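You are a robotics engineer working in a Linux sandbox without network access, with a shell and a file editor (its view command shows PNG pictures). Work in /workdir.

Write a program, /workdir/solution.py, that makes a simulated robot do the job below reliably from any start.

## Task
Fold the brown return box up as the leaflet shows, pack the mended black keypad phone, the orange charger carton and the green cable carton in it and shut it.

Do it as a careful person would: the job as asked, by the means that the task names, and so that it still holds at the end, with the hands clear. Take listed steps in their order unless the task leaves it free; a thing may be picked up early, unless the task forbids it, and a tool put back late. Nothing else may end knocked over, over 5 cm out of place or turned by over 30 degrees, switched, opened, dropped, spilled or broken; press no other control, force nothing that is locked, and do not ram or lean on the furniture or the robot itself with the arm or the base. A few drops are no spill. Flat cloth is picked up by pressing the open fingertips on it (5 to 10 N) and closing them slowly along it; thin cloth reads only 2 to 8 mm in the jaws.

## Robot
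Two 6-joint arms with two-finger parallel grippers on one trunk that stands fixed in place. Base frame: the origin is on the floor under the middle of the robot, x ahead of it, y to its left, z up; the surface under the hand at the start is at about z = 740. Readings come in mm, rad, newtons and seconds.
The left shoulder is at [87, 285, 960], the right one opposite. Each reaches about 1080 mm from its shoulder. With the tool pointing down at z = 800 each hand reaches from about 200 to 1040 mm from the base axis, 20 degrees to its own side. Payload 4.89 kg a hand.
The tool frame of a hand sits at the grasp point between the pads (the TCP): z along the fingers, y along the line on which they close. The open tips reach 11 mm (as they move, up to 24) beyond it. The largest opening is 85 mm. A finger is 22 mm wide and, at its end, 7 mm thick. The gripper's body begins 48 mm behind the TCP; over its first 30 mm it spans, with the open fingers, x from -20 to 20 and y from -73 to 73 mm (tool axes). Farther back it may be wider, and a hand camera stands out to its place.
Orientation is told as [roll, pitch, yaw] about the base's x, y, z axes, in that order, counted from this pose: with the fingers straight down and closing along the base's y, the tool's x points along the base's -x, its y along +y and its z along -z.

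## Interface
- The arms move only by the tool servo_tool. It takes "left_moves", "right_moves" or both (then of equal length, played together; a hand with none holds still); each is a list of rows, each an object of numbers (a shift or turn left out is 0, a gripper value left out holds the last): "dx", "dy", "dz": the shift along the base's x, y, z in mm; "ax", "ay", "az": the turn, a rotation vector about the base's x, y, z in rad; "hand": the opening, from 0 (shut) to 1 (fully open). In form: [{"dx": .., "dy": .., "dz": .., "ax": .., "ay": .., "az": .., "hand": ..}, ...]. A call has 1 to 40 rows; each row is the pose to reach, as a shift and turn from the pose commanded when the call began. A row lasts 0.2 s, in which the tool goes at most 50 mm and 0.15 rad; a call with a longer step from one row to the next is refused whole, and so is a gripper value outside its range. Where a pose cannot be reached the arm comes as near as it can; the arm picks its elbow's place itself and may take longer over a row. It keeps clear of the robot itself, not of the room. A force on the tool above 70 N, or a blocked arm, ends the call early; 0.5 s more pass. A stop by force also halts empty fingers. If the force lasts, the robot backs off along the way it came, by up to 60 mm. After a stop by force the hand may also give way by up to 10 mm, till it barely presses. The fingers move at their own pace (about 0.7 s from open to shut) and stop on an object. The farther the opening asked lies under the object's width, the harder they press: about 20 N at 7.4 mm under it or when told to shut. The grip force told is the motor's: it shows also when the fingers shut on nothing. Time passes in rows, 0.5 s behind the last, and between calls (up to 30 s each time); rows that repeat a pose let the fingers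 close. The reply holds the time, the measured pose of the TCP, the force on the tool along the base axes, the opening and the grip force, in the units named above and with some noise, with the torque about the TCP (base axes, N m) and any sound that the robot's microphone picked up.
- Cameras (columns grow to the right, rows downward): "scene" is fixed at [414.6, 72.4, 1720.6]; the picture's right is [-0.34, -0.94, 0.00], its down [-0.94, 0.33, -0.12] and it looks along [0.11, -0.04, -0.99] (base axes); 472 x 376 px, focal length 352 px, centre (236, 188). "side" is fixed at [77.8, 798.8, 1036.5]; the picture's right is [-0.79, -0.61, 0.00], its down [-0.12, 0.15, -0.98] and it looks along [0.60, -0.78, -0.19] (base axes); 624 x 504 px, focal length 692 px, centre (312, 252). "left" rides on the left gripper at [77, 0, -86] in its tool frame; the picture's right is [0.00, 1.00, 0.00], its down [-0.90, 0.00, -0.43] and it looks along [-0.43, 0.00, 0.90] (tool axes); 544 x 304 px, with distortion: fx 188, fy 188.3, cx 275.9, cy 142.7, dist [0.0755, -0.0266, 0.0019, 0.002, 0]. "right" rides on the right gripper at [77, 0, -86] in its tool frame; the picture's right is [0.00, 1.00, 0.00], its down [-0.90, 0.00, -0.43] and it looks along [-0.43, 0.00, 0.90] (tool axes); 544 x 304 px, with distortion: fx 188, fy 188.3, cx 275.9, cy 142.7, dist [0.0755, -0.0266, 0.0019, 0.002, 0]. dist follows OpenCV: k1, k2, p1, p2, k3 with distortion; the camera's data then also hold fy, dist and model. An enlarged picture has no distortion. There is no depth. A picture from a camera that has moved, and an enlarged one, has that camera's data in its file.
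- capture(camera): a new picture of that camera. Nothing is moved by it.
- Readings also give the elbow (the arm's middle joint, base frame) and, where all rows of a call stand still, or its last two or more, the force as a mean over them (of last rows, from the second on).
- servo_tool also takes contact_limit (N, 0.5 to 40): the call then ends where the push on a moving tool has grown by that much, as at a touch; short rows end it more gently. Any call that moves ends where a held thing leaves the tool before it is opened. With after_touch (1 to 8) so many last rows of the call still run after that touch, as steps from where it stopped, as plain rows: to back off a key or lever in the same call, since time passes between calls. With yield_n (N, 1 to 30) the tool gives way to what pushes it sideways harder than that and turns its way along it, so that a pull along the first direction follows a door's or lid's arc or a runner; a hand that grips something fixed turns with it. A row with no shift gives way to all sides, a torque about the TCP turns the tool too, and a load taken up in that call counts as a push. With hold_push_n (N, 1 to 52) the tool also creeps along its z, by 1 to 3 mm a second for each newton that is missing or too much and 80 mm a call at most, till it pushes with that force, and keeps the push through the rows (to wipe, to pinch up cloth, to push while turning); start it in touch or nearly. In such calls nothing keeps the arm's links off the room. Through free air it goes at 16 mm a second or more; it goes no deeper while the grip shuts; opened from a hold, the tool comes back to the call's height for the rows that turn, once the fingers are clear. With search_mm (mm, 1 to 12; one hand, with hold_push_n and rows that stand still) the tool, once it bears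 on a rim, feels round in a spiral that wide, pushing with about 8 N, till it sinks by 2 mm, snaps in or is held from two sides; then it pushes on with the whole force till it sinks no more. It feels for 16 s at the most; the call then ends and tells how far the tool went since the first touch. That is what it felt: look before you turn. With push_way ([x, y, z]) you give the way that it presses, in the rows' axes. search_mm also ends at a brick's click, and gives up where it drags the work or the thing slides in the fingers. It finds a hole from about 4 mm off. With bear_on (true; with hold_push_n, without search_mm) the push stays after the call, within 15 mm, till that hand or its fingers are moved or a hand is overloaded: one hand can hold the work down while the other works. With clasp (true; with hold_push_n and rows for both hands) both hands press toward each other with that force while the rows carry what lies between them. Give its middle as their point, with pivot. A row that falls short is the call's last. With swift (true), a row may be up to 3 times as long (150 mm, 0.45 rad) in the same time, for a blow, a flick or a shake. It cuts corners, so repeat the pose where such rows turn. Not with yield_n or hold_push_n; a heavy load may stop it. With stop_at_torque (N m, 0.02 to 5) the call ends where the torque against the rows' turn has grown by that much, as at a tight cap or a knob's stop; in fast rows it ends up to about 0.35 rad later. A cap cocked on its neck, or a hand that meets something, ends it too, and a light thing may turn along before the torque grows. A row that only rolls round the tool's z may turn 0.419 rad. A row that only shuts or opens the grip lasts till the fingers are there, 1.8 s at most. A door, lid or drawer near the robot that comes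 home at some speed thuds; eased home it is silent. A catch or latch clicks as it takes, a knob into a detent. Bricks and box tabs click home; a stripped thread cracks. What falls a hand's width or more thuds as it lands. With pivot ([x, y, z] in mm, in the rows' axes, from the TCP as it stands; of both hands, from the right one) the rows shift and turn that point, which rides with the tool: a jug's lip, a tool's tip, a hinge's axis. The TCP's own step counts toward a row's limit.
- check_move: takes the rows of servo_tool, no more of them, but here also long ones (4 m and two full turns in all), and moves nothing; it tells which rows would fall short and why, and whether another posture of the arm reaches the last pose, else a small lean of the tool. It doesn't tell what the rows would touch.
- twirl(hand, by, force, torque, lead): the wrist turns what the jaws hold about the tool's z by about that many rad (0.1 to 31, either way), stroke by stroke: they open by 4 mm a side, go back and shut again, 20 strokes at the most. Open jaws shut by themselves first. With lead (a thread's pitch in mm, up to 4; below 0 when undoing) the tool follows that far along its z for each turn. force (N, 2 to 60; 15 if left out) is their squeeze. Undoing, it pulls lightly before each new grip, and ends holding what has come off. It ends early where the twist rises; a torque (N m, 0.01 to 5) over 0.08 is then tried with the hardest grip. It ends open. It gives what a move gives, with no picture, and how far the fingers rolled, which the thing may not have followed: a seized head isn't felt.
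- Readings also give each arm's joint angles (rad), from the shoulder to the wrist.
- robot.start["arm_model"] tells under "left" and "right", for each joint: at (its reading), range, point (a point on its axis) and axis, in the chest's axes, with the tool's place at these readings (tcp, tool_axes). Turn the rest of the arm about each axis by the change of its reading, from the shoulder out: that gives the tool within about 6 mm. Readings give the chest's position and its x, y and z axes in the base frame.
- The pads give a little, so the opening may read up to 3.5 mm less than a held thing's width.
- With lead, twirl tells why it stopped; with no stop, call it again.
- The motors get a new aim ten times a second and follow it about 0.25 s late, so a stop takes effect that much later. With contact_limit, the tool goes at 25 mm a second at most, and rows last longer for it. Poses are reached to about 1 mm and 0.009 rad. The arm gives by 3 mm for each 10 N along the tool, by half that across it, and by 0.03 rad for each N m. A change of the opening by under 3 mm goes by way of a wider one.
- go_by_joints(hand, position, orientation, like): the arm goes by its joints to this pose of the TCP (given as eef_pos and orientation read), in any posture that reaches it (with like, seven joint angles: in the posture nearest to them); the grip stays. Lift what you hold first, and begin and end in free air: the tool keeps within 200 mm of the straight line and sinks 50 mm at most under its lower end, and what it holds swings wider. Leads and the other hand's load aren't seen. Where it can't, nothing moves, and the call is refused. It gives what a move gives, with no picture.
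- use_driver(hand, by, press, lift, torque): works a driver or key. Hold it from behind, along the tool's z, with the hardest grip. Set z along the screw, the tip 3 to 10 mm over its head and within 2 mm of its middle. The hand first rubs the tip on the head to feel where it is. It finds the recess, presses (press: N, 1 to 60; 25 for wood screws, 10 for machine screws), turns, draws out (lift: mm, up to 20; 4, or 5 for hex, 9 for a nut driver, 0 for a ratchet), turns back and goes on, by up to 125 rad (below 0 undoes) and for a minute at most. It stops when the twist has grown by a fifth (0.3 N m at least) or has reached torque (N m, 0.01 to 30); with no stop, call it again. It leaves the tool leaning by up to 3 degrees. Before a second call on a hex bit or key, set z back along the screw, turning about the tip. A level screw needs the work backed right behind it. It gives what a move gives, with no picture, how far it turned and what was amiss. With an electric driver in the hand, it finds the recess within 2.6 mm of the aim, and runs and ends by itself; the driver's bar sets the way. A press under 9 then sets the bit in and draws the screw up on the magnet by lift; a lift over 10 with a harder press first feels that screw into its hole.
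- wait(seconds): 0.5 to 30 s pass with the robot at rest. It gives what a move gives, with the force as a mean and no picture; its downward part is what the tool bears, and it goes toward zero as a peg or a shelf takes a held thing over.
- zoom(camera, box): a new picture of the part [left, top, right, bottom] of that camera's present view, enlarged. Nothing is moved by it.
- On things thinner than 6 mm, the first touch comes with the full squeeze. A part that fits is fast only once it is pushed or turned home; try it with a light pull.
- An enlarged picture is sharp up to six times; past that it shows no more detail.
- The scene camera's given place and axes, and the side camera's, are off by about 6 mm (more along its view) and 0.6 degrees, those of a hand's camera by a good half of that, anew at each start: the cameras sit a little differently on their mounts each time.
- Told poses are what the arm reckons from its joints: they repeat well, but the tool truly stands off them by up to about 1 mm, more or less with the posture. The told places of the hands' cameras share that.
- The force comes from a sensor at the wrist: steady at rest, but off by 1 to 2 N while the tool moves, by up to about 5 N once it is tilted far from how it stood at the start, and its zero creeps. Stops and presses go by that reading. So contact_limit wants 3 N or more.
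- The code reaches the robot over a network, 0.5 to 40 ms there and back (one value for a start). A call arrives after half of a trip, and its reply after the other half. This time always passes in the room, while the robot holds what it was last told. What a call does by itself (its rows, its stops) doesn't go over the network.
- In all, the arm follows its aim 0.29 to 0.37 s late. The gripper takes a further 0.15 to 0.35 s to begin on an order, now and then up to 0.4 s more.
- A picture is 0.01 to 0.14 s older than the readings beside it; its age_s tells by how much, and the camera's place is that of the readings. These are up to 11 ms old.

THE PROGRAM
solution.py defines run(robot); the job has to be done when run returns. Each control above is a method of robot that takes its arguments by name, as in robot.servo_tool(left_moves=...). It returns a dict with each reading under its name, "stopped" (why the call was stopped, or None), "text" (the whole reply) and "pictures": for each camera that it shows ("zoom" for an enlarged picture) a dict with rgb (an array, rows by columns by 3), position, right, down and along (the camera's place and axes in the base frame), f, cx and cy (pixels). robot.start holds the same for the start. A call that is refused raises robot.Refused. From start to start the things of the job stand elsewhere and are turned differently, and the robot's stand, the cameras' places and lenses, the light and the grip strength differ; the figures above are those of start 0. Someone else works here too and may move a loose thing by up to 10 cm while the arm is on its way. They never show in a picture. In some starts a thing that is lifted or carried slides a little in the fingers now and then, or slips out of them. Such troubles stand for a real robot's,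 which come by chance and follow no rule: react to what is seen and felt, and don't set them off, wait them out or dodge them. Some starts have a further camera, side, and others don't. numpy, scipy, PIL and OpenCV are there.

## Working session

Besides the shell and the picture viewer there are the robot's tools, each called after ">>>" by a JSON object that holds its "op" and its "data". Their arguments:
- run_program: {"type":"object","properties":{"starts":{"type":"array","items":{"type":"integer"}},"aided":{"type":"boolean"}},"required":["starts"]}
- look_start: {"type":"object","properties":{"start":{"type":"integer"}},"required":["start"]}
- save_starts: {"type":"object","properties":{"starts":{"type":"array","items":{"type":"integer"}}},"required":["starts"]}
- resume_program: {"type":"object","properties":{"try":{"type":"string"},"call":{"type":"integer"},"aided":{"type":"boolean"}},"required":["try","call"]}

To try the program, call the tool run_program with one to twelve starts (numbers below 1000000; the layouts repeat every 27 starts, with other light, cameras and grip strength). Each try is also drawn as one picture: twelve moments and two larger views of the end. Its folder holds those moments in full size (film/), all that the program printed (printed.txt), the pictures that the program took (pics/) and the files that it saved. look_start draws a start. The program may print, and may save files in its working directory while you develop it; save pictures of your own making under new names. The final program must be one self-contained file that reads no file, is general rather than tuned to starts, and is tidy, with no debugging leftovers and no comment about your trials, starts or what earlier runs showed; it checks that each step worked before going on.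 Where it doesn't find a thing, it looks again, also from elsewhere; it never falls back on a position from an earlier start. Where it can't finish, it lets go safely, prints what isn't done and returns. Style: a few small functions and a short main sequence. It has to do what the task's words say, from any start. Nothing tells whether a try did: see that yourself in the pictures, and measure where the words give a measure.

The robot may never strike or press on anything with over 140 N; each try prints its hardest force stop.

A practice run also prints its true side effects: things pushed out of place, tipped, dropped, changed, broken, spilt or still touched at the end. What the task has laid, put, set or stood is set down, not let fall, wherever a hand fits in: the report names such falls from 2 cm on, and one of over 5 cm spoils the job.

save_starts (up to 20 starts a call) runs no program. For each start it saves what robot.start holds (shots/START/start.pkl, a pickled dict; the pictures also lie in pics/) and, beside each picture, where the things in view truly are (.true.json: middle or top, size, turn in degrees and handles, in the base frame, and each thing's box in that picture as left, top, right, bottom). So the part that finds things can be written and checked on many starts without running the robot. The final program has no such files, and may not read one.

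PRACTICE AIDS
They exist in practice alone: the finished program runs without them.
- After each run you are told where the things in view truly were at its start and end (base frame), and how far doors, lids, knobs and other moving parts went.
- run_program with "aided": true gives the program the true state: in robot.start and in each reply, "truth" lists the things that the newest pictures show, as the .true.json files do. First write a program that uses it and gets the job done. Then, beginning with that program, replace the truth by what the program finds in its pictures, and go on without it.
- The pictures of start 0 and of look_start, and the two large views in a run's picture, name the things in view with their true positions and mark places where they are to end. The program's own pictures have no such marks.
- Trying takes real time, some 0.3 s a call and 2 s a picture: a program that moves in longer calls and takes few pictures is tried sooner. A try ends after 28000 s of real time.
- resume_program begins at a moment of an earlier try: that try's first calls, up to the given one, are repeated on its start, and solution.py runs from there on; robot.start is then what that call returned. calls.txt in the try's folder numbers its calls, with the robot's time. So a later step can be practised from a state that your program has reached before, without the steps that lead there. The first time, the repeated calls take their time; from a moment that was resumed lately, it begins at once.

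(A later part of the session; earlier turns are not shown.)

```bash
cd /workdir; cat dev/fold1.py dev/m1.py dev/m2.py dev/m6.py
```

```text
FLOOR_X, FLOOR_Y, WALL = 61.5, 96.5, 47.0
EAR_X = 58.2
FRONT = 98.9   # from the front crease to the inner wall's edge


def polar(radius, angle):
    return radius * vec(np.cos(np.radians(angle)), np.sin(np.radians(angle)))


def between(a, b):
    """Frames from a to b in small steps, turning about the blank's middle."""
    p, q = a.world((48, 0, 0)), b.world((48, 0, 0))
    n = int(max(np.linalg.norm(q - p) / 25, abs(b.yaw - a.yaw) / 6)) + 1
    yaws = np.linspace(a.yaw, b.yaw, n + 1)
    return [Frame(c - turn(z=yaw) @ vec(48, 0, 0), yaw) for c, yaw in zip(np.linspace(p, q, n + 1), yaws)]


def carry_blank(arms, frames, flip=1):
    """Takes the flat blank between both hands by the edges of its sides and moves it through the frames."""
    def at(box, s, clear, z):
        s *= flip
        return box.pose((38, s * (FLOOR_Y + WALL + clear), z), 90 - 90 * flip, touch=(0, -7 * s))
    first, last = frames[0], frames[-1]
    arms.both(lambda s: [at(first, s, 10, 80)])
    arms.both(lambda s: [at(first, s, 10, 6)])
    arms.both(lambda s: [at(first, s, 10, -0.5), at(first, s, -3, -0.5)], speed=25)
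    log(arms, first, 'squeezed', 'left', 'right')
    arms.both(lambda s: [at(first, s, -3, 3)] * 2 + [at(box, s, -3, 3) for box in frames] + [at(last, s, -3, 3)] * 2 + [at(last, s, -3, 0.5)], speed=150)
    log(arms, last, 'carried', 'left', 'right')
    arms.both(lambda s: [at(last, s, 8, 1), at(last, s, 8, 1), at(last, s, 12, 30), at(last, s, 12, 90)])
    log(arms, last, 'let go', 'left', 'right')


class Crease:
    """A crease that lies on the table, and the poses of a shut hand that pushes its flap with the fingers' narrow side."""

    def __init__(self, box, spot, out, yaw):
        self.box, self.spot, self.out, self.yaw = box, vec(*spot), vec(*out), yaw

    def at(self, away, z, lean=0.0):
        return self.box.pose((*(self.spot + away * self.out), z), self.yaw, lean * self.out, touch=-11 * self.out)

    def arc(self, angle, radius, lean=0.0, z=0.0):
        away, up = polar(radius, angle)
        return self.at(away, up + z, lean)


def catch_edge(arms, hand, crease, width, push):
    """Sets the fingertips on the table and presses them against the flap's edge. Returns their distance from the crease and their height."""
    arms.go(hand, crease.at(width + 8, 90))
    arms.go(hand, crease.at(width + 8, 5))
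    rest = arms.force(hand)
    arms.go(hand, crease.at(width + 8, -2), speed=20)
    low = arms.pose(hand)[0][2] - crease.at(0, 0)[0][2] - 0.3
    arms.go(hand, crease.at(width + 8, low))
    reach = width - push / 2.5
    for _ in range(4):
        arms.go(hand, crease.at(reach, low), speed=25)
        felt = (arms.force(hand) - rest) @ crease.box.axes[:, :2] @ crease.out
        log(arms, crease.box, f'edge low={low:.1f} reach={reach-width:.1f} push={felt:.1f}', hand)
        reach += (felt - push) / 2.5
        if felt > 0.6 * push:
            return reach, low
    raise Failed("no edge felt")


def fold_side(arms, hand, box):
    s = SIDE[hand]
    crease = Crease(box, (0, s * FLOOR_Y), (0, s), -90 * s)
    r, low = catch_edge(arms, hand, crease, WALL, 8)
    arms.go(hand, *[crease.arc(a, r, 0, low) for a in (0, 5, 10, 15, 20)], speed=40)
    log(arms, box, 'side20', hand)
    rise = [(30, r, 10), (40, r, 17), (50, r - 1, 24), (60, r - 3, 30), (70, 39, 30), (80, 38, 30)]
    arms.go(hand, *[crease.arc(*step, low) for step in rise], speed=40)
    log(arms, box, 'side80', hand)
    arms.go(hand, *[crease.arc(a, 38, lean, 2.5) for a, lean in ((90, 25), (105, 20), (120, 15), (135, 15))], speed=60)
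    log(arms, box, 'side135', hand)
    for a in (145, 155, 165):
        arms.go(hand, crease.arc(a, 38, 10, 2.5), speed=40)
        log(arms, box, f'side{a}', hand)
        if arms.force(hand)[2] > 22: break
    shot(arms,'side','over',box.world((0,50*s,20)),300)
    arms.wait(3)
    arms.go(hand, *[crease.arc(a, r, 15, 2.5) for a, r in ((145, 39), (125, 39), (105, 40), (85, 42), (65, 46), (65, 90))], speed=120)
    log(arms, box, 'side done', hand)


def hold_floor(arms, hand, box):
    """Presses the floor to the table with the fingertips."""
    s = SIDE[hand]
    at = lambda z: box.pose((0, s * 42, z), -90 * s, (0, s * 20), 20)
    arms.go(hand, at(90))
    arms.go(hand, at(16))
    arms.go(hand, at(-5), speed=40)
    log(arms, box, 'hold', hand)


def swap(arms, box, holder):
    """The holder lets go, and the other hand takes its place."""
    s = SIDE[holder]
    up = arms.shifted(holder, vec(0, 0, 90))
    arms.move({holder: [up, box.pose((0, s * 150, 95), -90 * s)], OTHER[holder]: [box.pose((0, -s * 70, 100), 90 * s, (0, -s * 20), 20)]})
    hold_floor(arms, OTHER[holder], box)


def fold_ear(arms, hand, box, end, most=165):
    """Sweeps the shut fingers round the ear's crease, low down so that the side stays where it is."""
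    s = SIDE[hand]
    def at(angle, z=9.0, clear=0.0):
        c, n = polar(1, angle)
        off, lean = 1.5 + 11 * abs(n) + 7 * abs(c) + clear, np.interp(angle, [60, 150], [1, 0])
        tip = end * (EAR_X + 30 * c + off * n), s * (99 - 30 * n + off * c), z
        return box.pose(tip, 0, (end * 8 * lean, s * 20 * lean))
    arms.go(hand, at(0, 90, 38))
    arms.go(hand, at(0, 9, 38), at(0, 9, 20), *[at(a) for a in np.linspace(0, most, 10)], speed=110)
    log(arms, box, 'ear swept', hand)
    arms.go(hand, at(140), at(115), at(90), at(70), at(70), at(70, 40), at(70, 90), speed=200)
    log(arms, box, 'ear done', hand)


def raise_front(arms, hand, box):
    s = SIDE[hand]
    crease = Crease(box, (-FLOOR_X, 0), (-1, 0), 0)
    r, low = catch_edge(arms, hand, crease, FRONT, 6)
    arms.go(hand, *[crease.at(r + d, low + z) for d, z in [(-0.5, 5), (-1.5, 10), (-3, 16), (-7, 25), (-15, 36), (-28, 45)]], speed=50)
    log(arms, box, 'curled', hand)
    arms.go(hand, crease.at(85, 38), crease.at(106, 25), crease.at(108, 15), speed=100)
    at = lambda away, z: box.pose((-FLOOR_X - away, 42 * s, z), 0, (0, 15 * s), touch=(11, 0))
    arms.go(hand, at(106, 5), speed=100)
    log(arms, box, 'released', hand)
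    way = [(93, 5), (86, 14), (78, 28), (66, 43), (52, 55), (36, 64), (20, 72), (5, 75), (-10, 75), (-24, 72), (-37, 65)]
    arms.go(hand, *[at(*spot) for spot in way], speed=60)
    log(arms, box, f'front', hand)
    for spot in [(-41, 56), (-44, 48), (-45, 40), (-44, 32), (-43, 24)]:
        arms.go(hand, at(*spot), speed=40)
        log(arms, box, f'press {spot}', hand)
        if spot[1] in (56,40,24): shot(arms,'side',f'p{spot[1]}',box.world((-50,0,40)),240)
        if arms.force(hand)[2] > 25: return False
    return True


def tuck_front(arms, hand, box):
    s = SIDE[hand]
    other = OTHER[hand]
    at = lambda x, z, gap: box.pose((x, 25 * s, z), -90 * s, (-3, 18 * s), gap)
    arms.go(hand, box.pose((15, 5 * s, 60), -90 * s, (20, s * 15)), box.pose((0, 35 * s, 85), -90 * s, (10, s * 20), 60), at(-48, 80, 60))
    log(arms, box, 'holder gone', other)
    arms.go(hand, at(-48, 21, 60), speed=80)
    log(arms, box, 'straddled', hand, other)
    shot(arms,'side','straddle',box.world((-50,0,40)),240)
    arms.go(hand, at(-52, 21, 35), speed=20)
    log(arms, box, 'gap35', hand, other)
    arms.go(hand, at(-56, 21, 22), speed=20)
    log(arms, box, 'gap22', hand, other)
    shot(arms,'side','gap22',box.world((-50,0,40)),240)
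    arms.go(hand, at(-56, 21, 0), speed=20)
    log(arms, box, 'pinched', hand, other)
    shot(arms,'side','pinched',box.world((-50,0,40)),240)
    arms.go(other, arms.shifted(other, vec(10, 0, 10)), arms.shifted(other, vec(10, 0, 60)), box.pose((0, -150 * s, 110)))
    arms.go(hand, at(-56, 21, 26), speed=40)
    arms.go(hand, at(-56, 90, 26))
    log(arms, box, 'opened', hand)
    shot(arms,'side','done',box.world((-50,0,30)),240)


def hold_back(arms, hand, box):
    s = SIDE[hand]
    at = lambda z: box.pose((15, -5 * s, z), -90 * s, (20, s * 15))
    arms.go(hand, at(40))
    arms.go(hand, at(16))
    arms.go(hand, at(-5), speed=40)
    log(arms, box, 'hold', hand)
def run(robot):
    robot=Spy(robot); arms=Arms(robot); box=true_box(robot)
    goal=Frame((560,68,740),0)
    arms.both(lambda s:[box.pose((38,160*s,80))])
    shot(arms,'right',None)
    carry_blank(arms,between(box,goal))
    box=goal
    arms.move({'right':[box.pose((0,-150,95),90)],'left':[box.pose((0,70,100),-90,(0,20),20)]})
    hold_floor(arms,'left',box)
    fold_side(arms,'right',box)
    swap(arms,box,'left')
    shot(arms,'left',None)
    fold_side(arms,'left',box)
    if 'Mock' not in str(robot._r) and robot.truth['left side']['now']<60: return
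    for end in (1,-1): fold_ear(arms,'left',box,end)
    swap(arms,box,'right')
    shot(arms,'right',None)
    for end in (1,-1): fold_ear(arms,'right',box,end)
    arms.go('left',arms.shifted('left',vec(0,0,30)))
    hold_back(arms,'left',box)
    if raise_front(arms,'right',box): tuck_front(arms,'left',box)
    print('real',time.time()-robot.t0)
def run(robot):
    robot,arms,box=resume(robot,0)
    old=Frame((560,68,740),0)
    arms.aim['left']=old.pose((15,-5,-5),-90,(20,15))
    arms.aim['right']=old.pose((-FLOOR_X+37,-42,65),0,(0,-15),touch=(11,0))
    if type(robot._r).__name__=='Mock':
        box=Frame((568,69,740),0); ways={h:[p] for h,p in arms.aim.items()}; arms=Arms(robot); arms.move(ways)
    else: robot.capture(camera='side'); shot(arms,'right',None)
    hand='right'
    at = lambda away, z: box.pose((-FLOOR_X - away, -42, z), 0, (0, -15), touch=(11, 0))
    arms.go(hand, *[at(*spot) for spot in [(-33, 56), (-36, 49), (-44, 47), (-52, 45), (-56,38), (-56, 28), (-54, 20)]], speed=40)
    log(arms, box, f'press', hand)
    hand,other,s='left','right',1
    at = lambda x, z, gap: box.pose((x, 25 * s, z), -90 * s, (0, 12 * s), gap)
    arms.go(hand, box.pose((15, 5 * s, 60), -90 * s, (20, s * 15)), box.pose((0, 35 * s, 85), -90 * s, (10, s * 20), 65), at(-50, 80, 65))
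    log(arms, box, 'holder gone', other)
    arms.go(hand, at(-50, 10, 65), speed=80)
    log(arms, box, 'straddled', hand, other)
    arms.go(hand, at(-50, 9, 35), speed=20)
    log(arms, box, 'gap35', hand, other)
    top = lambda z: box.pose((-50+1.5, -45, z), 0, (0, -15))
    arms.go(other, arms.shifted(other, vec(10, 0, 10)), arms.shifted(other, vec(10, 0, 55)), top(75))
    log(arms, box, 'pusher gone', hand)
    for g in (26,20,16,12,8,1):
        arms.go(hand, at(-50, 8, g), speed=20)
        log(arms, box, f'gap{g}', hand)
    arms.go(hand, at(-50, 8, 11), speed=20)
    log(arms, box, f'loose', hand)
    for z in (54,50,46,42,39):
        arms.go(other, top(z), speed=40)
        log(arms, box, f'top{z}', hand, other)
    print(arms.state['text'])
    arms.go(hand, at(-50, 8, 40), speed=40)
    log(arms, box, 'opened', hand, other)
    arms.move({hand:[at(-50,90,40),box.pose((-50,150,120),-90)],other:[top(90),box.pose((-50,-150,120))]})
    log(arms, box, 'done', hand)
    shot(arms,'side','done',box.world((-50,0,30)),240)
    shot(arms,'scene','done',box.world((0,0,30)),300)
def run(robot):
    robot,arms,box=resume(robot,0)
    old=Frame((560,68,740),0)
    arms.aim['left']=old.pose((15,-5,-5),-90,(20,15))
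    arms.aim['right']=old.pose((-FLOOR_X+37,-42,65),0,(0,-15),touch=(11,0))
    if type(robot._r).__name__=='Mock':
        box=Frame((568,69,740),0); ways={h:[p] for h,p in arms.aim.items()}; arms=Arms(robot); arms.move(ways)
    else: robot.capture(camera='side'); shot(arms,'right',None)
    at = lambda away, z: box.pose((-FLOOR_X - away, -42, z), 0, (0, -15), touch=(11, 0))
    arms.go('right', *[at(*spot) for spot in [(-33, 56), (-36, 49), (-44, 47), (-52, 45), (-56,38), (-56, 28), (-54, 20)]], speed=40)
    log(arms, box, f'press', 'right')
    inner = lambda x, z, lean=18: box.pose((x, -42, z), 0, (lean, -18), touch=(-11, 0))
    outer = lambda x, z, y=-42: box.pose((x, y, z), 0, (-15, 22), touch=(11, 0))
    arms.go('left', box.pose((15, 5, 60), -90, (20, 15)), box.pose((0, 60, 90), -90, (10, 20)), box.pose((-50, 90, 90), -45, (0, 20)), outer(-90, 80, 70))
    log(arms, box, 'holder gone', 'right')
    arms.move({'left': [outer(-90, 18, 70)], 'right': [inner(-29.5, 21)]}, speed=100)
    log(arms, box, 'leant', 'right')
    arms.go('left', outer(-85, 16), speed=200)
    arms.go('left', outer(-63, 16), speed=40)
    log(arms, box, 'backed', 'left', 'right')
    shot(arms,'side','backed',box.world((-50,0,30)),300)
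    for (x, z), z2 in [((-31, 17), 16), ((-35, 12), 16), ((-40, 9), 16), ((-44, 9.5), 15), ((-48, 11), 14), ((-52, 12.5), 13), ((-56, 14), 12), ((-59, 15), 11), ((-62, 15), 11)]:
        arms.move({'left': [outer(-63, z2)], 'right': [inner(x, z)]}, speed=20)
        log(arms, box, f'in {x}', 'left', 'right')
        if arms.force('right')[0] > 32: break
    shot(arms,'side','in',box.world((-50,0,30)),300)
    arms.move({'left': [outer(-63, 14)], 'right': [inner(x, 8)]}, speed=20)
    log(arms, box, 'down', 'left', 'right')
    arms.move({'left': [outer(-70, 14), outer(-75, 14, 70), outer(-75, 90, 120)], 'right': [inner(-45, 10), inner(-40, 70)]}, speed=100)
    log(arms, box, 'released', 'left', 'right')
    top = lambda z: box.pose((-57, -20, z), 0, (0, -15))
    arms.go('right', top(70))
    for z in (50,46,42,39):
        arms.go('right', top(z), speed=40)
        log(arms, box, f'top{z}', 'right')
    arms.go('right', top(90))
    log(arms, box, 'done', 'right')
    shot(arms,'side','done',box.world((-50,0,30)),300)
```

```bash
cd /workdir; cat dev/lid1.py dev/pack1.py dev/m3.py dev/m4.py dev/m5.py
```

```text
LID_X, FLAP_X, WING_Y, LIP = 108.5, 221.5, 92.0, 38.5


def press(arms, hand, box, x, y, yaw, lean, start=40):
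    """Holds the card down on the table with the shut fingertips."""
    at = lambda z: box.pose((x, y, z), yaw, lean)
    arms.go(hand, at(start))
    arms.go(hand, at(14), at(-5), speed=70)
    log(arms, box, 'hold', hand)


def lift_flap(arms, hand, crease, width, push, lean=20):
    """Lifts a flat flap by friction on its edge, far enough to stay off the table."""
    r, low = catch_edge(arms, hand, crease, width, push)
    arms.go(hand, *[crease.arc(a, r, lean * np.clip((a - 20) / 30, 0, 1), low) for a in range(0, 56, 5)], speed=40)
    log(arms, crease.box, 'lifted', hand)
    arms.go(hand, crease.arc(45, width + 2, lean / 2), crease.arc(30, width + 8), crease.at(width + 10, 12), crease.at(width + 10, 6), speed=100)
    log(arms, crease.box, 'let go', hand)


def fold_flap(arms, hand, crease, width, most, hold):
    """Gets under the edge of a lifted flap and folds it over, well past the upright since it springs back."""
    edge = [crease.arc(a, width - 1.5, 0, -9) for a in (25, 35, 45, 60, 75, 90)]
    over = [crease.arc(a, width - 9, 0, 2.5) for a in np.linspace(105, most, 5)]
    arms.go(hand, *edge, speed=60)
    log(arms, crease.box, 'upright', hand)
    arms.go(hand, *over, speed=60)
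    log(arms, crease.box, 'over', hand)
    if hold:
        arms.wait(hold)
    arms.go(hand, *over[-2::-1], crease.arc(80, width - 4), crease.arc(55, width + 6), crease.at(width, 90), speed=120)
    log(arms, crease.box, 'folded', hand)


def hold_lid(arms, hand, box, start=40):
    s = SIDE[hand]
    press(arms, hand, box, 175, 30 * s, -90 * s, (-10, 20 * s), start)


def raise_back(arms, box):
    flap = Crease(box, (FLAP_X, -40), (1, 0), 0)
    arms.move({'left': [box.pose((175, 30, 90), -90, (-10, 20))], 'right': [flap.at(LIP + 8, 100)]})
    hold_lid(arms, 'left', box, 20)
    lift_flap(arms, 'right', flap, LIP, 10, 10)
    arms.go('left', box.pose((175, 30, 80), -90, (-10, 20)), box.pose((-15, 25, 85), 0, (-12, 20)))
    press(arms, 'left', box, -15, 25, 0, (-12, 20))
    back = Crease(box, (FLOOR_X, -40), (1, 0), 0)
    way = [(3.8, 192), (10, 191), (20, 190), (30, 189), (45, 188), (60, 187), (75, 186), (90, 185), (100, 185), (108, 185)]
    for part in (way[:3], way[3:6], way[6:8], way[8:]):
        arms.go('right', *[back.arc(a, r, 0, -9) for a, r in part], speed=100)
        log(arms, box, f'back {part[-1]}', 'right', 'left')
    shot(arms, 'side', 'back', box.world((80, 0, 90)), 400)
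    arms.go('right', *[back.arc(a, r, 0, -9) for a, r in ((95, 185), (80, 186), (65, 188), (52, 195), (45, 215), (50, 235))], speed=200)
    log(arms, box, 'back released', 'right', 'left')
    at = lambda a, r: box.pose((FLOOR_X + polar(r, a)[0], -30, polar(r, a)[1]), 90, (-10, -20))
    arms.go('right', back.arc(65, 235), at(80, 215), at(80, 150), at(72, 113.5))
    arms.go('right', *[at(a, 113.5) for a in (60, 45, 30, 15, 6)], speed=100)
    log(arms, box, 'laid back', 'right', 'left')
    hold_lid(arms, 'right', box, 12)
    shot(arms, 'side', 'laid', box.world((80, 0, 50)), 400)


def fold_wing(arms, hand, box):
    s = SIDE[hand]
    wing = Crease(box, (178, s * WING_Y), (0, s), -90 * s)
    lift_flap(arms, hand, wing, LIP, 7)
    fold_flap(arms, hand, wing, LIP, 163, 3)


def crease_lid(arms, box):
    arms.go('left', box.pose((-15, 25, 30), 0, (-12, 20)), speed=60)
    arms.go('left', box.pose((5, 25, 130), 0, (-12, 20)), box.pose((100, 150, 130), -90))
    log(arms, box, 'tray free', 'right')
    fold_wing(arms, 'left', box)
    shot(arms, 'side', 'wing', box.world((80, 0, 50)), 400)
    arms.go('left', box.pose((175, 50, 90), -90, (-10, 20)))
    hold_lid(arms, 'left', box)
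    arms.go('right', box.pose((175, -30, 90), 90, (-10, -20)))
    fold_wing(arms, 'right', box)
    flap = Crease(box, (FLAP_X, -40), (1, 0), 0)
    arms.go('right', flap.at(LIP + 10, 90))
    arms.go('right', flap.at(LIP + 10, 6))
    fold_flap(arms, 'right', flap, LIP, 120, 0)
    shot(arms, 'side', 'flap', box.world((80, 0, 50)), 400)
    arms.move({'right': [flap.at(LIP, 140), box.pose((-10, -40, 140), 0, (0, -15))]})
    arms.go('right', box.pose((-10, -40, 50), 0, (0, -15)))
    arms.move({'left': [box.pose((175, 30, 10), -90, (-10, 20)), box.pose((165, 30, 100), -90, (-10, 20))], 'right': [box.pose((-15, -40, 5), 0, (0, -15))]}, speed=60)
    log(arms, box, 'tray down', 'right')
    arms.move({'left': [box.pose((100, 200, 150), -90)], 'right': [box.pose((-15, -40, 100), 0, (0, -15)), box.pose((0, -200, 150))]})
    log(arms, box, 'clear', 'right')
    shot(arms, 'side', 'done', box.world((80, 0, 50)), 400)


def nearest_yaw(yaw, wanted):
    """The same line of the jaws, half turns apart, that lies nearest to `wanted`."""
    return (yaw - wanted + 90) % 180 + wanted - 90


def pack(arms, box, thing, width, across, offset, low, spot, place_yaw, slide=0):
    """thing: frame with x along the long side."""
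    yaw = nearest_yaw(thing.yaw + (0 if across else 90), box.yaw + place_yaw) - thing.yaw
    grip = lambda z, gap: thing.pose(turn(z=yaw) @ vec(offset, 0, z), yaw, gap=gap)
    wide = min(width + 16, OPEN)
    arms.go('right', grip(90, wide))
    arms.go('right', grip(low, wide))
    lift = tip_reach(width) - tip_reach(wide)
    arms.go('right', arms.shifted('right', vec(0, 0, lift), width + 4), arms.shifted('right', vec(0, 0, lift), width - 9))
    arms.wait(0.5)
    log(arms, box, 'gripped', 'right')
    def at(z, gap, dx=0):
        p, axes, _ = box.pose(vec(spot[0] + dx, spot[1], z) + turn(z=place_yaw) @ vec(offset, 0, 0), place_yaw, gap=width)
        return p, axes, gap
    arms.go('right', arms.shifted('right', vec(0, 0, 65)), at(low + 65, width - 9, -slide))
    arms.go('right', at(low + 8, width - 9, -slide), speed=150)
    arms.go('right', at(low + 3.3, width - 9, -slide), at(low + 3.3, width - 9), speed=40)
    log(arms, box, 'set down', 'right')
    arms.go('right', at(low + 3.3, width + 6))
    arms.go('right', at(90, width + 6))
    log(arms, box, 'let go', 'right')


def on_lid(wall, lid, along, flap=0.0, down=0.0):
    """A point (x, z) on the outside of the lid, or `down` its flap, at these angles of the creases."""
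    last = wall + lid + (flap if down else 0)
    return vec(FLOOR_X, 1.5) + polar(WALL, wall) + polar(along, wall + lid) + polar(down, wall + lid + flap) + polar(1.5, last - 90)


def shut_lid(arms, box):
    behind = lambda p, lean=0: box.pose((p[0], -40, p[1]), 0, (lean, -15), touch=(-11, 0))
    before = lambda p: box.pose((p[0], 40, p[1]), 0, (-5, 15), touch=(11, 0))
    strip = lambda z: box.pose((-58, 70, z), 0, (-10, 25))
    arms.move({'left': [strip(100), strip(60)], 'right': [behind((100, 130)), behind((240, 130), 20)]})
    arms.move({'left': [strip(45)], 'right': [behind((240, 12), 20)]}, speed=150)
    log(arms, box, 'ready', 'left', 'right')
    under = lambda wall, lid, lean: behind(on_lid(wall, lid, 113) - polar(13, 90 - lean), lean)
    arms.go('right', behind((215, 16), 20), under(10, 8, 20), under(25, 11, 12), under(40, 13, 5), under(55, 15, 0), speed=120)
    log(arms, box, 'rising', 'left', 'right')
    arms.go('right', *[behind(on_lid(wall, lid, 98)) for wall, lid in ((70, 17), (80, 19), (90, 21), (90, 33), (90, 45))], speed=120)
    log(arms, box, 'lid45', 'left', 'right')
    shot(arms, 'side', 'lid45', box.world((0, 0, 60)), 330)
    arms.go('left', strip(56), box.pose((-100, 70, 65), 0, (-10, 25)), before((-90, 100)))
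    log(arms, box, 'left off', 'left', 'right')
    arms.go('right', *[behind(on_lid(90, lid, 98)) for lid in (52, 59, 66)], speed=60)
    log(arms, box, 'lid66', 'left', 'right')
    flap = lambda lid, angle: before(on_lid(90, lid, 113, angle, 22))
    arms.go('left', flap(58, 45), flap(66, 62), speed=80)
    log(arms, box, 'taken over', 'left', 'right')
    shot(arms, 'side', 'taken', box.world((0, 0, 60)), 330)
    arms.go('right', behind((-30, 115)), behind((75, 80)), behind((72, 28)), behind((63, 28)), speed=150)
    log(arms, box, 'backed', 'left', 'right')
    arms.go('left', *[flap(66, a) for a in (75, 90, 100, 110)], speed=40)
    log(arms, box, 'flap bent', 'left', 'right')
    shot(arms, 'side', 'bent', box.world((0, 0, 60)), 330)
    arms.go('left', flap(71, 108), flap(77, 104), speed=40)
    log(arms, box, 'flap in', 'left', 'right')
    shot(arms, 'side', 'in', box.world((0, 0, 60)), 330)
    arms.go('left', before((-62, 54)), before((-64, 90)), speed=80)
    log(arms, box, 'released', 'left', 'right')
    arms.go('left', before((-25, 90)))
    arms.go('left', before((-25, 60)), before((-25, 48)), speed=40)
    log(arms, box, 'pressed', 'left', 'right')
    shot(arms, 'side', 'pressed', box.world((0, 0, 60)), 330)
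    arms.go('left', before((-25, 100)), speed=80)
    log(arms, box, 'left up', 'left', 'right')
    arms.go('right', behind((75, 30)), behind((75, 100)), speed=80)
    log(arms, box, 'right up', 'left', 'right')
    arms.move({'left': [box.pose((-25, 220, 130))], 'right': [box.pose((75, -200, 130))]})
    shot(arms, 'side', 'shut', box.world((0, 0, 60)), 330)
    arms.wait(10)
    shot(arms, 'scene', 'shut', box.world((0, 0, 60)), 330)
    log(arms, box, 'end')
def run(robot):
    robot,arms,box=resume(robot)
    if type(robot._r).__name__=='Mock': box=Frame((520,68,740),0)
    else:
        at=lambda x,z,g: box.pose((x,25,z),-90,(0,10),g)
        arms.go('left',at(-58,90,30)); arms.go('left',at(-58,20,30)); arms.go('left',at(-58,20,0))
        arms.go('left',at(-58,21,0),at(-58-55,21,0),at(-58-55,20,0),speed=100)
        arms.go('left',at(-113,20,30)); arms.go('left',at(-113,90,30))
        robot.capture(camera='left'); box=true_box(robot); print(box.origin,box.yaw)
    raise_back(arms,box)
    crease_lid(arms,box)
def run(robot):
    mock=type(robot).__name__=='Mock'
    robot,arms,box=resume(robot)
    if mock: box=Frame((521,73,740),0)
    print(box.origin,box.yaw); arms.go('left',box.pose((0,290,150),0))
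    G={'p':Frame((507,-213,740),-139+90),'c':Frame((645,-195,740),56+90),'k':Frame((777,-201,740),-100+90)}
    pack(arms,box,G['p'],45,True,-8,3,(22,30),90)
    pack(arms,box,G['c'],44,True,-13,11,(1,-49),0)
    pack(arms,box,G['k'],70,False,0,6,(-22,25),0,4)
    arms.go('right',box.pose((0,-100,130)))
    shot(arms,'side','packed',box.world((0,0,20)),300)
    for k,t in robot.truth.items():
        if 'carton' in k or 'phone' in k: print(k,box.local(t['centre']),t['yaw'],t['tilt'])
    shut_lid(arms,box)
import pickle
def run(robot):
    arms=Arms(robot); base=Frame((0,0,740),0); out=[]
    def snap(tag,hands=SIDE):
        for h in hands:
            r=robot.capture(camera=h); out.append(dict(tag=tag,hand=h,pic=r['pictures'][h],pose=arms.pose(h),truth=r.get('truth')))
    arms.both(lambda s:[base.pose((530,50+170*s,310),-90*s,(0,-8*s))])
    snap('survey')
    print('grip',arms.state['left_grip_force'],arms.state['right_grip_force'])
    arms.both(lambda s:[base.pose((530,50+150*s,170),0)])
    snap('low0')
    arms.both(lambda s:[base.pose((500,50+170*s,170),60*s)])
    snap('low60')
    pickle.dump(out,open('views.pkl','wb'))
```

```bash
cd /workdir; cat dev/see.py; cat /tmp/v1.py; cat /tmp/c2.py; cat dev/chk.py; cat dry.py; cat last.sh
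```

```text
CELL = 3.0  # of the map of the table
MAP = np.stack(np.meshgrid(np.arange(120, 1020, CELL), np.arange(-480, 540, CELL), TABLE, indexing="ij"), -1)[:, :, 0]


def grown(mask, by):
    """The mask grown by so many pixels, or shrunk if that is negative."""
    disc = cv2.getStructuringElement(cv2.MORPH_ELLIPSE, (2 * abs(by) + 1,) * 2)
    return (cv2.dilate if by > 0 else cv2.erode)(mask.astype(np.uint8), disc) > 0


def largest(mask):
    _, labels, stats, _ = cv2.connectedComponentsWithStats(mask.astype(np.uint8))
    return labels == 1 + np.argmax(stats[1:, cv2.CC_STAT_AREA]) if len(stats) > 1 else mask


def footprint(solids):
    """The cells of the map under these convex bodies."""
    mask = np.zeros(MAP.shape[:2], np.uint8)
    for corners in solids:
        cv2.fillConvexPoly(mask, cv2.convexHull(np.round((corners - MAP[0, 0])[:, 1::-1] / CELL).astype(np.int32)), 1)
    return mask > 0


class Camera:
    """What is learnt about a hand's camera: the table's colour in it, and how far it sits off its told place."""

    def __init__(self):
        self.tint, self.error = None, np.zeros(6)

    def colours(self, rgb):
        """Warmth, greenness and brightness of each pixel against those of the table, on log scales."""
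        r, g, b = np.log(cv2.GaussianBlur(rgb.astype(np.float32), (0, 0), 0.7) + 4).transpose(2, 0, 1)
        colours = np.dstack([r - b, 2 * g - r - b, (r + g + b) / 3])
        lit = colours[(colours[..., 2] > 4.1) & (abs(colours[..., 1] - 0.07) < 0.2)]
        if self.tint is None:  # the table is the bluest of the large areas
            levels = np.arange(-0.8, 0.3, 0.02)
            warmth = next((w for w in levels if np.sum(abs(lit[:, 0] - w) < 0.05) > 0.025 * r.size), -0.35) + 0.04
        else:
            warmth = self.tint[0]
        table = lit[abs(lit[:, 0] - warmth) < 0.12]
        if self.tint is None or len(table) > 0.03 * r.size:
            self.tint = np.median(table, 0)
        return (colours - self.tint).transpose(2, 0, 1)


class View:
    """A picture from a hand's camera, sorted into colours."""

    def __init__(self, picture, camera, gap):
        self.camera, self.position = camera, vec(*picture["position"])
        self.axes = np.array([picture[way] for way in ("right", "down", "along")])
        self.lens = np.array([[picture["f"], 0, picture["cx"]], [0, picture.get("fy", picture["f"]), picture["cy"]], [0, 0, 1]])
        self.distortion = vec(*picture.get("dist", [0] * 5))
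        warm, green, light = camera.colours(picture["rgb"])
        down, right = (np.indices(warm.shape).T - self.lens[1::-1, 2]).T / picture["f"]
        fingers = down > 0.03 + gap / 800 + 0.4 * np.maximum(abs(right) - 0.15 - gap / 230, 0)
        plain = abs(green) < 0.25
        self.masks = {name: mask & ~fingers for name, mask in {
            "seen": ~fingers,
            "table": (abs(warm) < 0.18) & plain & (light > -0.6),
            "card": (warm > 0.6) & (warm < 1.15) & plain & (light > -1.1),
            "orange": (warm > 1.15) & (light > -1.1),
            "green": (green > 0.45) & (light > -1.1),
            "black": (light < -0.6) & (warm < 0.55),
            "white": (warm > 0.2) & (warm < 0.55) & (light > 0.05),
        }.items()}

    def project(self, points):
        """Where points of the room appear in a picture of focal length 1 without distortion."""
        error = self.camera.error
        inside = ((points - self.position) @ self.axes.T + error[:3]) @ turn(*error[3:]).T
        return inside[..., :2] / np.maximum(inside[..., 2:], 10)

    def sample(self, points, *names):
        """Whether the picture shows these colours at these points of the room."""
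        rays = self.project(points).reshape(-1, 2).clip(-1.6, 1.6)
        pixels = cv2.projectPoints(np.c_[rays, np.ones(len(rays))], np.zeros(3), np.zeros(3), self.lens, self.distortion)[0]
        x, y = np.round(pixels[:, 0]).astype(int).T
        height, width = self.masks["seen"].shape
        within = (x >= 0) & (x < width) & (y >= 0) & (y < height) & (abs(rays) < 1.6).all(1)
        return [(within & self.masks[name][y % height, x % width]).reshape(points.shape[:-1]) for name in names]

    def border(self, inner, outer):
        """Points of the picture where two areas meet."""
        y, x = np.nonzero(grown(inner, 2) & grown(outer, 2))
        pixels = np.c_[x, y][::2].astype(float)
        return cv2.undistortPoints(pixels[:, None], self.lens, self.distortion)[:, 0] if len(x) else np.zeros((0, 2))

    def outside(self, solids, points):
        """How many pixels the points lie outside the outline of the convex bodies."""
        nearest = np.full(len(points), np.inf)
        for corners in solids:
            flat = self.project(corners)
            hull = flat[cv2.convexHull(flat.astype(np.float32), returnPoints=False)[:, 0]]
            normals = (np.roll(hull, -1, 0) - hull)[:, ::-1] * (1, -1)
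            normals /= np.linalg.norm(normals, axis=1, keepdims=True) + 1e-12
            nearest = np.minimum(nearest, (points @ normals.T - (hull * normals).sum(1)).max(1))
        return nearest * self.lens[0, 0]


def chart(views, *names):
    """Maps of the table that tell where the views show these colours."""
    return np.any([view.sample(MAP, *names) for view in views], axis=0)


def fit(borders, shape, guess, doubt, reach=12):
    """Changes the numbers in `guess` till the bodies that `shape` makes of them match the borders seen.
    Returns the numbers, and the share of the border near the bodies that fits."""
    def gaps(numbers):
        solids = shape(numbers)
        return [view.outside(solids, points) for view, points in borders]
    borders = [(view, points[abs(gap) < 2 * reach]) for (view, points), gap in zip(borders, gaps(guess))]
    numbers = guess = vec(*guess)
    for scale in (reach / 2, 1.5):
        def misfit(numbers):
            gap = np.concatenate(gaps(numbers)) / scale
            return np.r_[gap / np.sqrt(1 + gap ** 2), (numbers - guess) / doubt]
        numbers = least_squares(misfit, numbers, x_scale=doubt, diff_step=None, ftol=1e-4, max_nfev=25).x
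    gap = abs(np.concatenate(gaps(numbers)))
    return numbers, np.sum(gap < 2.5) / (np.sum(gap < reach) + 20)


def search_box(views, folds):
    """A rough place of the box, from anywhere on the map."""
    card, table = chart(views, "card", "table")
    score = cv2.resize(card - table.astype(np.float32), None, fx=0.5, fy=0.5, interpolation=cv2.INTER_AREA)
    middle, shape, found = MAP[150, 170], panels(folds).values(), []
    for yaw in range(-180, 180, 4):
        frame = Frame(middle - turn(z=yaw) @ MIDDLE, yaw)
        mask = footprint(map(frame.world, shape))
        pattern = (2.0 * mask - grown(mask, 6))[150 - 84:150 + 85:2, 170 - 84:170 + 85:2]
        match = cv2.filter2D(score, -1, pattern, borderType=cv2.BORDER_CONSTANT)
        i, j = np.unravel_index(match.argmax(), match.shape)
        found.append((match[i, j], Frame(frame.origin + MAP[2 * i, 2 * j] - middle, yaw)))
    return max(found, key=lambda pair: pair[0])[1]


def card_borders(views):
    return [(view, view.border(view.masks["card"], view.masks["table"])) for view in views]


def calibrate(views, cameras, box):
    """Fits the flat blank and the cameras' errors to views from different sides."""
    flat = panels({}).values()
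    def shape(numbers):
        for camera, error in zip(cameras, numbers[3:].reshape(-1, 6)):
            camera.error = error
        return [Frame((*numbers[:2], TABLE), numbers[2]).world(corners) for corners in flat]
    doubt = np.r_[50, 50, 20, np.tile([1.5, 1.5, 1.5, 0.15, 0.15, 0.15], len(cameras))]
    numbers, share = fit(card_borders(views), shape, np.r_[box.origin[:2], box.yaw, np.zeros(6 * len(cameras))], doubt)
    shape(numbers)
    return Frame((*numbers[:2], TABLE), numbers[2]), share
import pickle,time,json,sys
for f in ('core','model','see'): exec(open(f'/workdir/dev/{f}.py').read())
np.set_printoptions(precision=2,suppress=True,linewidth=200)
ims=[]
for n in (0,8,14,18,7):
    V=pickle.load(open(f'/workdir/runs/034_start{n}/views.pkl','rb'))
    T={t['name']:t for t in json.load(open(f'/workdir/shots/{n}/pics/000_scene.true.json'))['things']}; b=T['brown return box']
    cams={h:Camera() for h in SIDE}; t0=time.time()
    views=[View(v['pic'],cams[v['hand']],0) for v in V]
    box=search_box(views[:2],{}); t1=time.time()
    print(n,'true',b['centre'][:2],b['yaw']+90,'search',box.origin[:2],box.yaw,round(t1-t0,1))
    for sub in ([0,1],[0,1,2,3],[0,1,4,5],range(6)):
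        t1=time.time(); b2,sh=calibrate([views[i] for i in sub],list(cams.values()),box)
        print('   ',list(sub),b2.origin[:2]-b['centre'][:2],round((b2.yaw-b['yaw']-90+180)%360-180,2),round(sh,2),cams['left'].error,cams['right'].error,round(time.time()-t1,1))
    if n in (0,8):
      row=[]
      for v,d in list(zip(views,V))[:4]:
        im=d['pic']['rgb'].copy()
        for k,c in (('table',(0,0,255)),('card',(255,200,0)),('orange',(255,0,0)),('green',(0,255,0)),('black',(255,0,255)),('white',(255,255,255))): im[v.masks[k]]=im[v.masks[k]]*0.4+np.array(c)*0.6
        row.append(im)
      ims.append(np.hstack(row))
cv2.imwrite('/workdir/pics/m.png',np.vstack(ims)[...,::-1])
import sys; sys.path.insert(0,'/workdir/dev')
from chk import *
T=dict(LS=90,RS=90,LBE=90,RBE=90,LFE=90,RFE=90,FW=90,WT=90,IW=90)
for n,o in ((19,(396,200,740)),):
  box=Frame(o,0); rig=Rig(n,box)
  for il,ol,oz,y in (((12,-12),(-15,20),22,-42),((12,-10),(-15,25),22,-42),((12,-10),(-20,25),20,-42),((12,-15),(-15,25),22,-35),((8,-15),(-12,25),24,-35)):
    inner = lambda x, z: box.pose((x, y, z), 0, il, touch=(-11, 0))
    outer = lambda x, z: box.pose((x, y, z), -90, ol, touch=(7, 0))
    rig.check(f'{il}{ol}{oz} {y}',dict(T,WT=70,IW=110),{'left':outer(-63,oz),'right':inner(-53,11.5)},below=12,pic='/workdir/pics/c.png')
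"""clearance of given hand poses: against the box and each other"""
import sys,os; sys.path.insert(0,'/workdir/dev')
from mock import *; import boxm
exec(open('/workdir/dev/core.py').read())
np.set_printoptions(precision=1,suppress=True,linewidth=200)
class Rig:
    def __init__(s,n,box):
        s.m=Mock(n); s.box=box
    def put(s,h,pose):
        a=s.m.arm[h]; x,R,_,_=a.fk(a.q); rv=Rot.from_matrix(pose[1]@R.T).as_rotvec()
        for t in np.linspace(0,1,12): e=a.ik(x+(pose[0]-x)*t,Rot.from_rotvec(rv*t).as_matrix()@R)
        S=np.concatenate(a.spheres(pose[2])); S[:,:3]=s.box.local(S[:,:3]); return S,e
    def check(s,tag,ang,poses,pic=None,below=8):
        S={}; out=tag
        for h,p in poses.items():
            S[h],e=s.put(h,p); out+=f' | {h[0]} {boxm.clear(S[h],ang,below)}'+(f' REACH{e:.0f}' if e>1 else '')
            big=S[h][S[h][:,3]>4.5]; low=(big[:,2]-big[:,3]).min()
            if low<8: out+=f' LOW{low:.0f}'
        if len(S)==2: g=gap(S['left'],S['right']); out+=f' | gap {g[0]:.0f} at {g[1]}'
        print(out)
        if pic: boxm.draw(pic,ang,list(S.values()))
import sys,json,builtins,os
sys.path.insert(0,'/workdir/dev'); os.chdir('/tmp')
from mock import *
n=int(sys.argv[1]); verbose=len(sys.argv)>2 and sys.argv[2]=='v'
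truth=json.load(open(f'/workdir/shots/{n}/pics/000_scene.true.json'))['things']
G={}; exec(open('/workdir/solution.py').read().replace('if felt > 0.6 * push','reach = width - push / 2.5\n        if True'),G)
m=Mock(n,truth,verbose); G['run'](m); print('time',round(m.t),'calls',m.calls,'worst gap',m.worst)
#!/bin/bash
d=$(ls -d /workdir/runs/* | sort -V | tail -1); echo $d; cut -c1-${2:-220} $d/log.txt | tail -${1:-60}; tail -5 $d/printed.txt
ls $d/v*.png >/dev/null 2>&1 && python3 /workdir/mont.py /workdir/pics/m.png ${3:-3} ${4:-0.8} $d/v*.png
```

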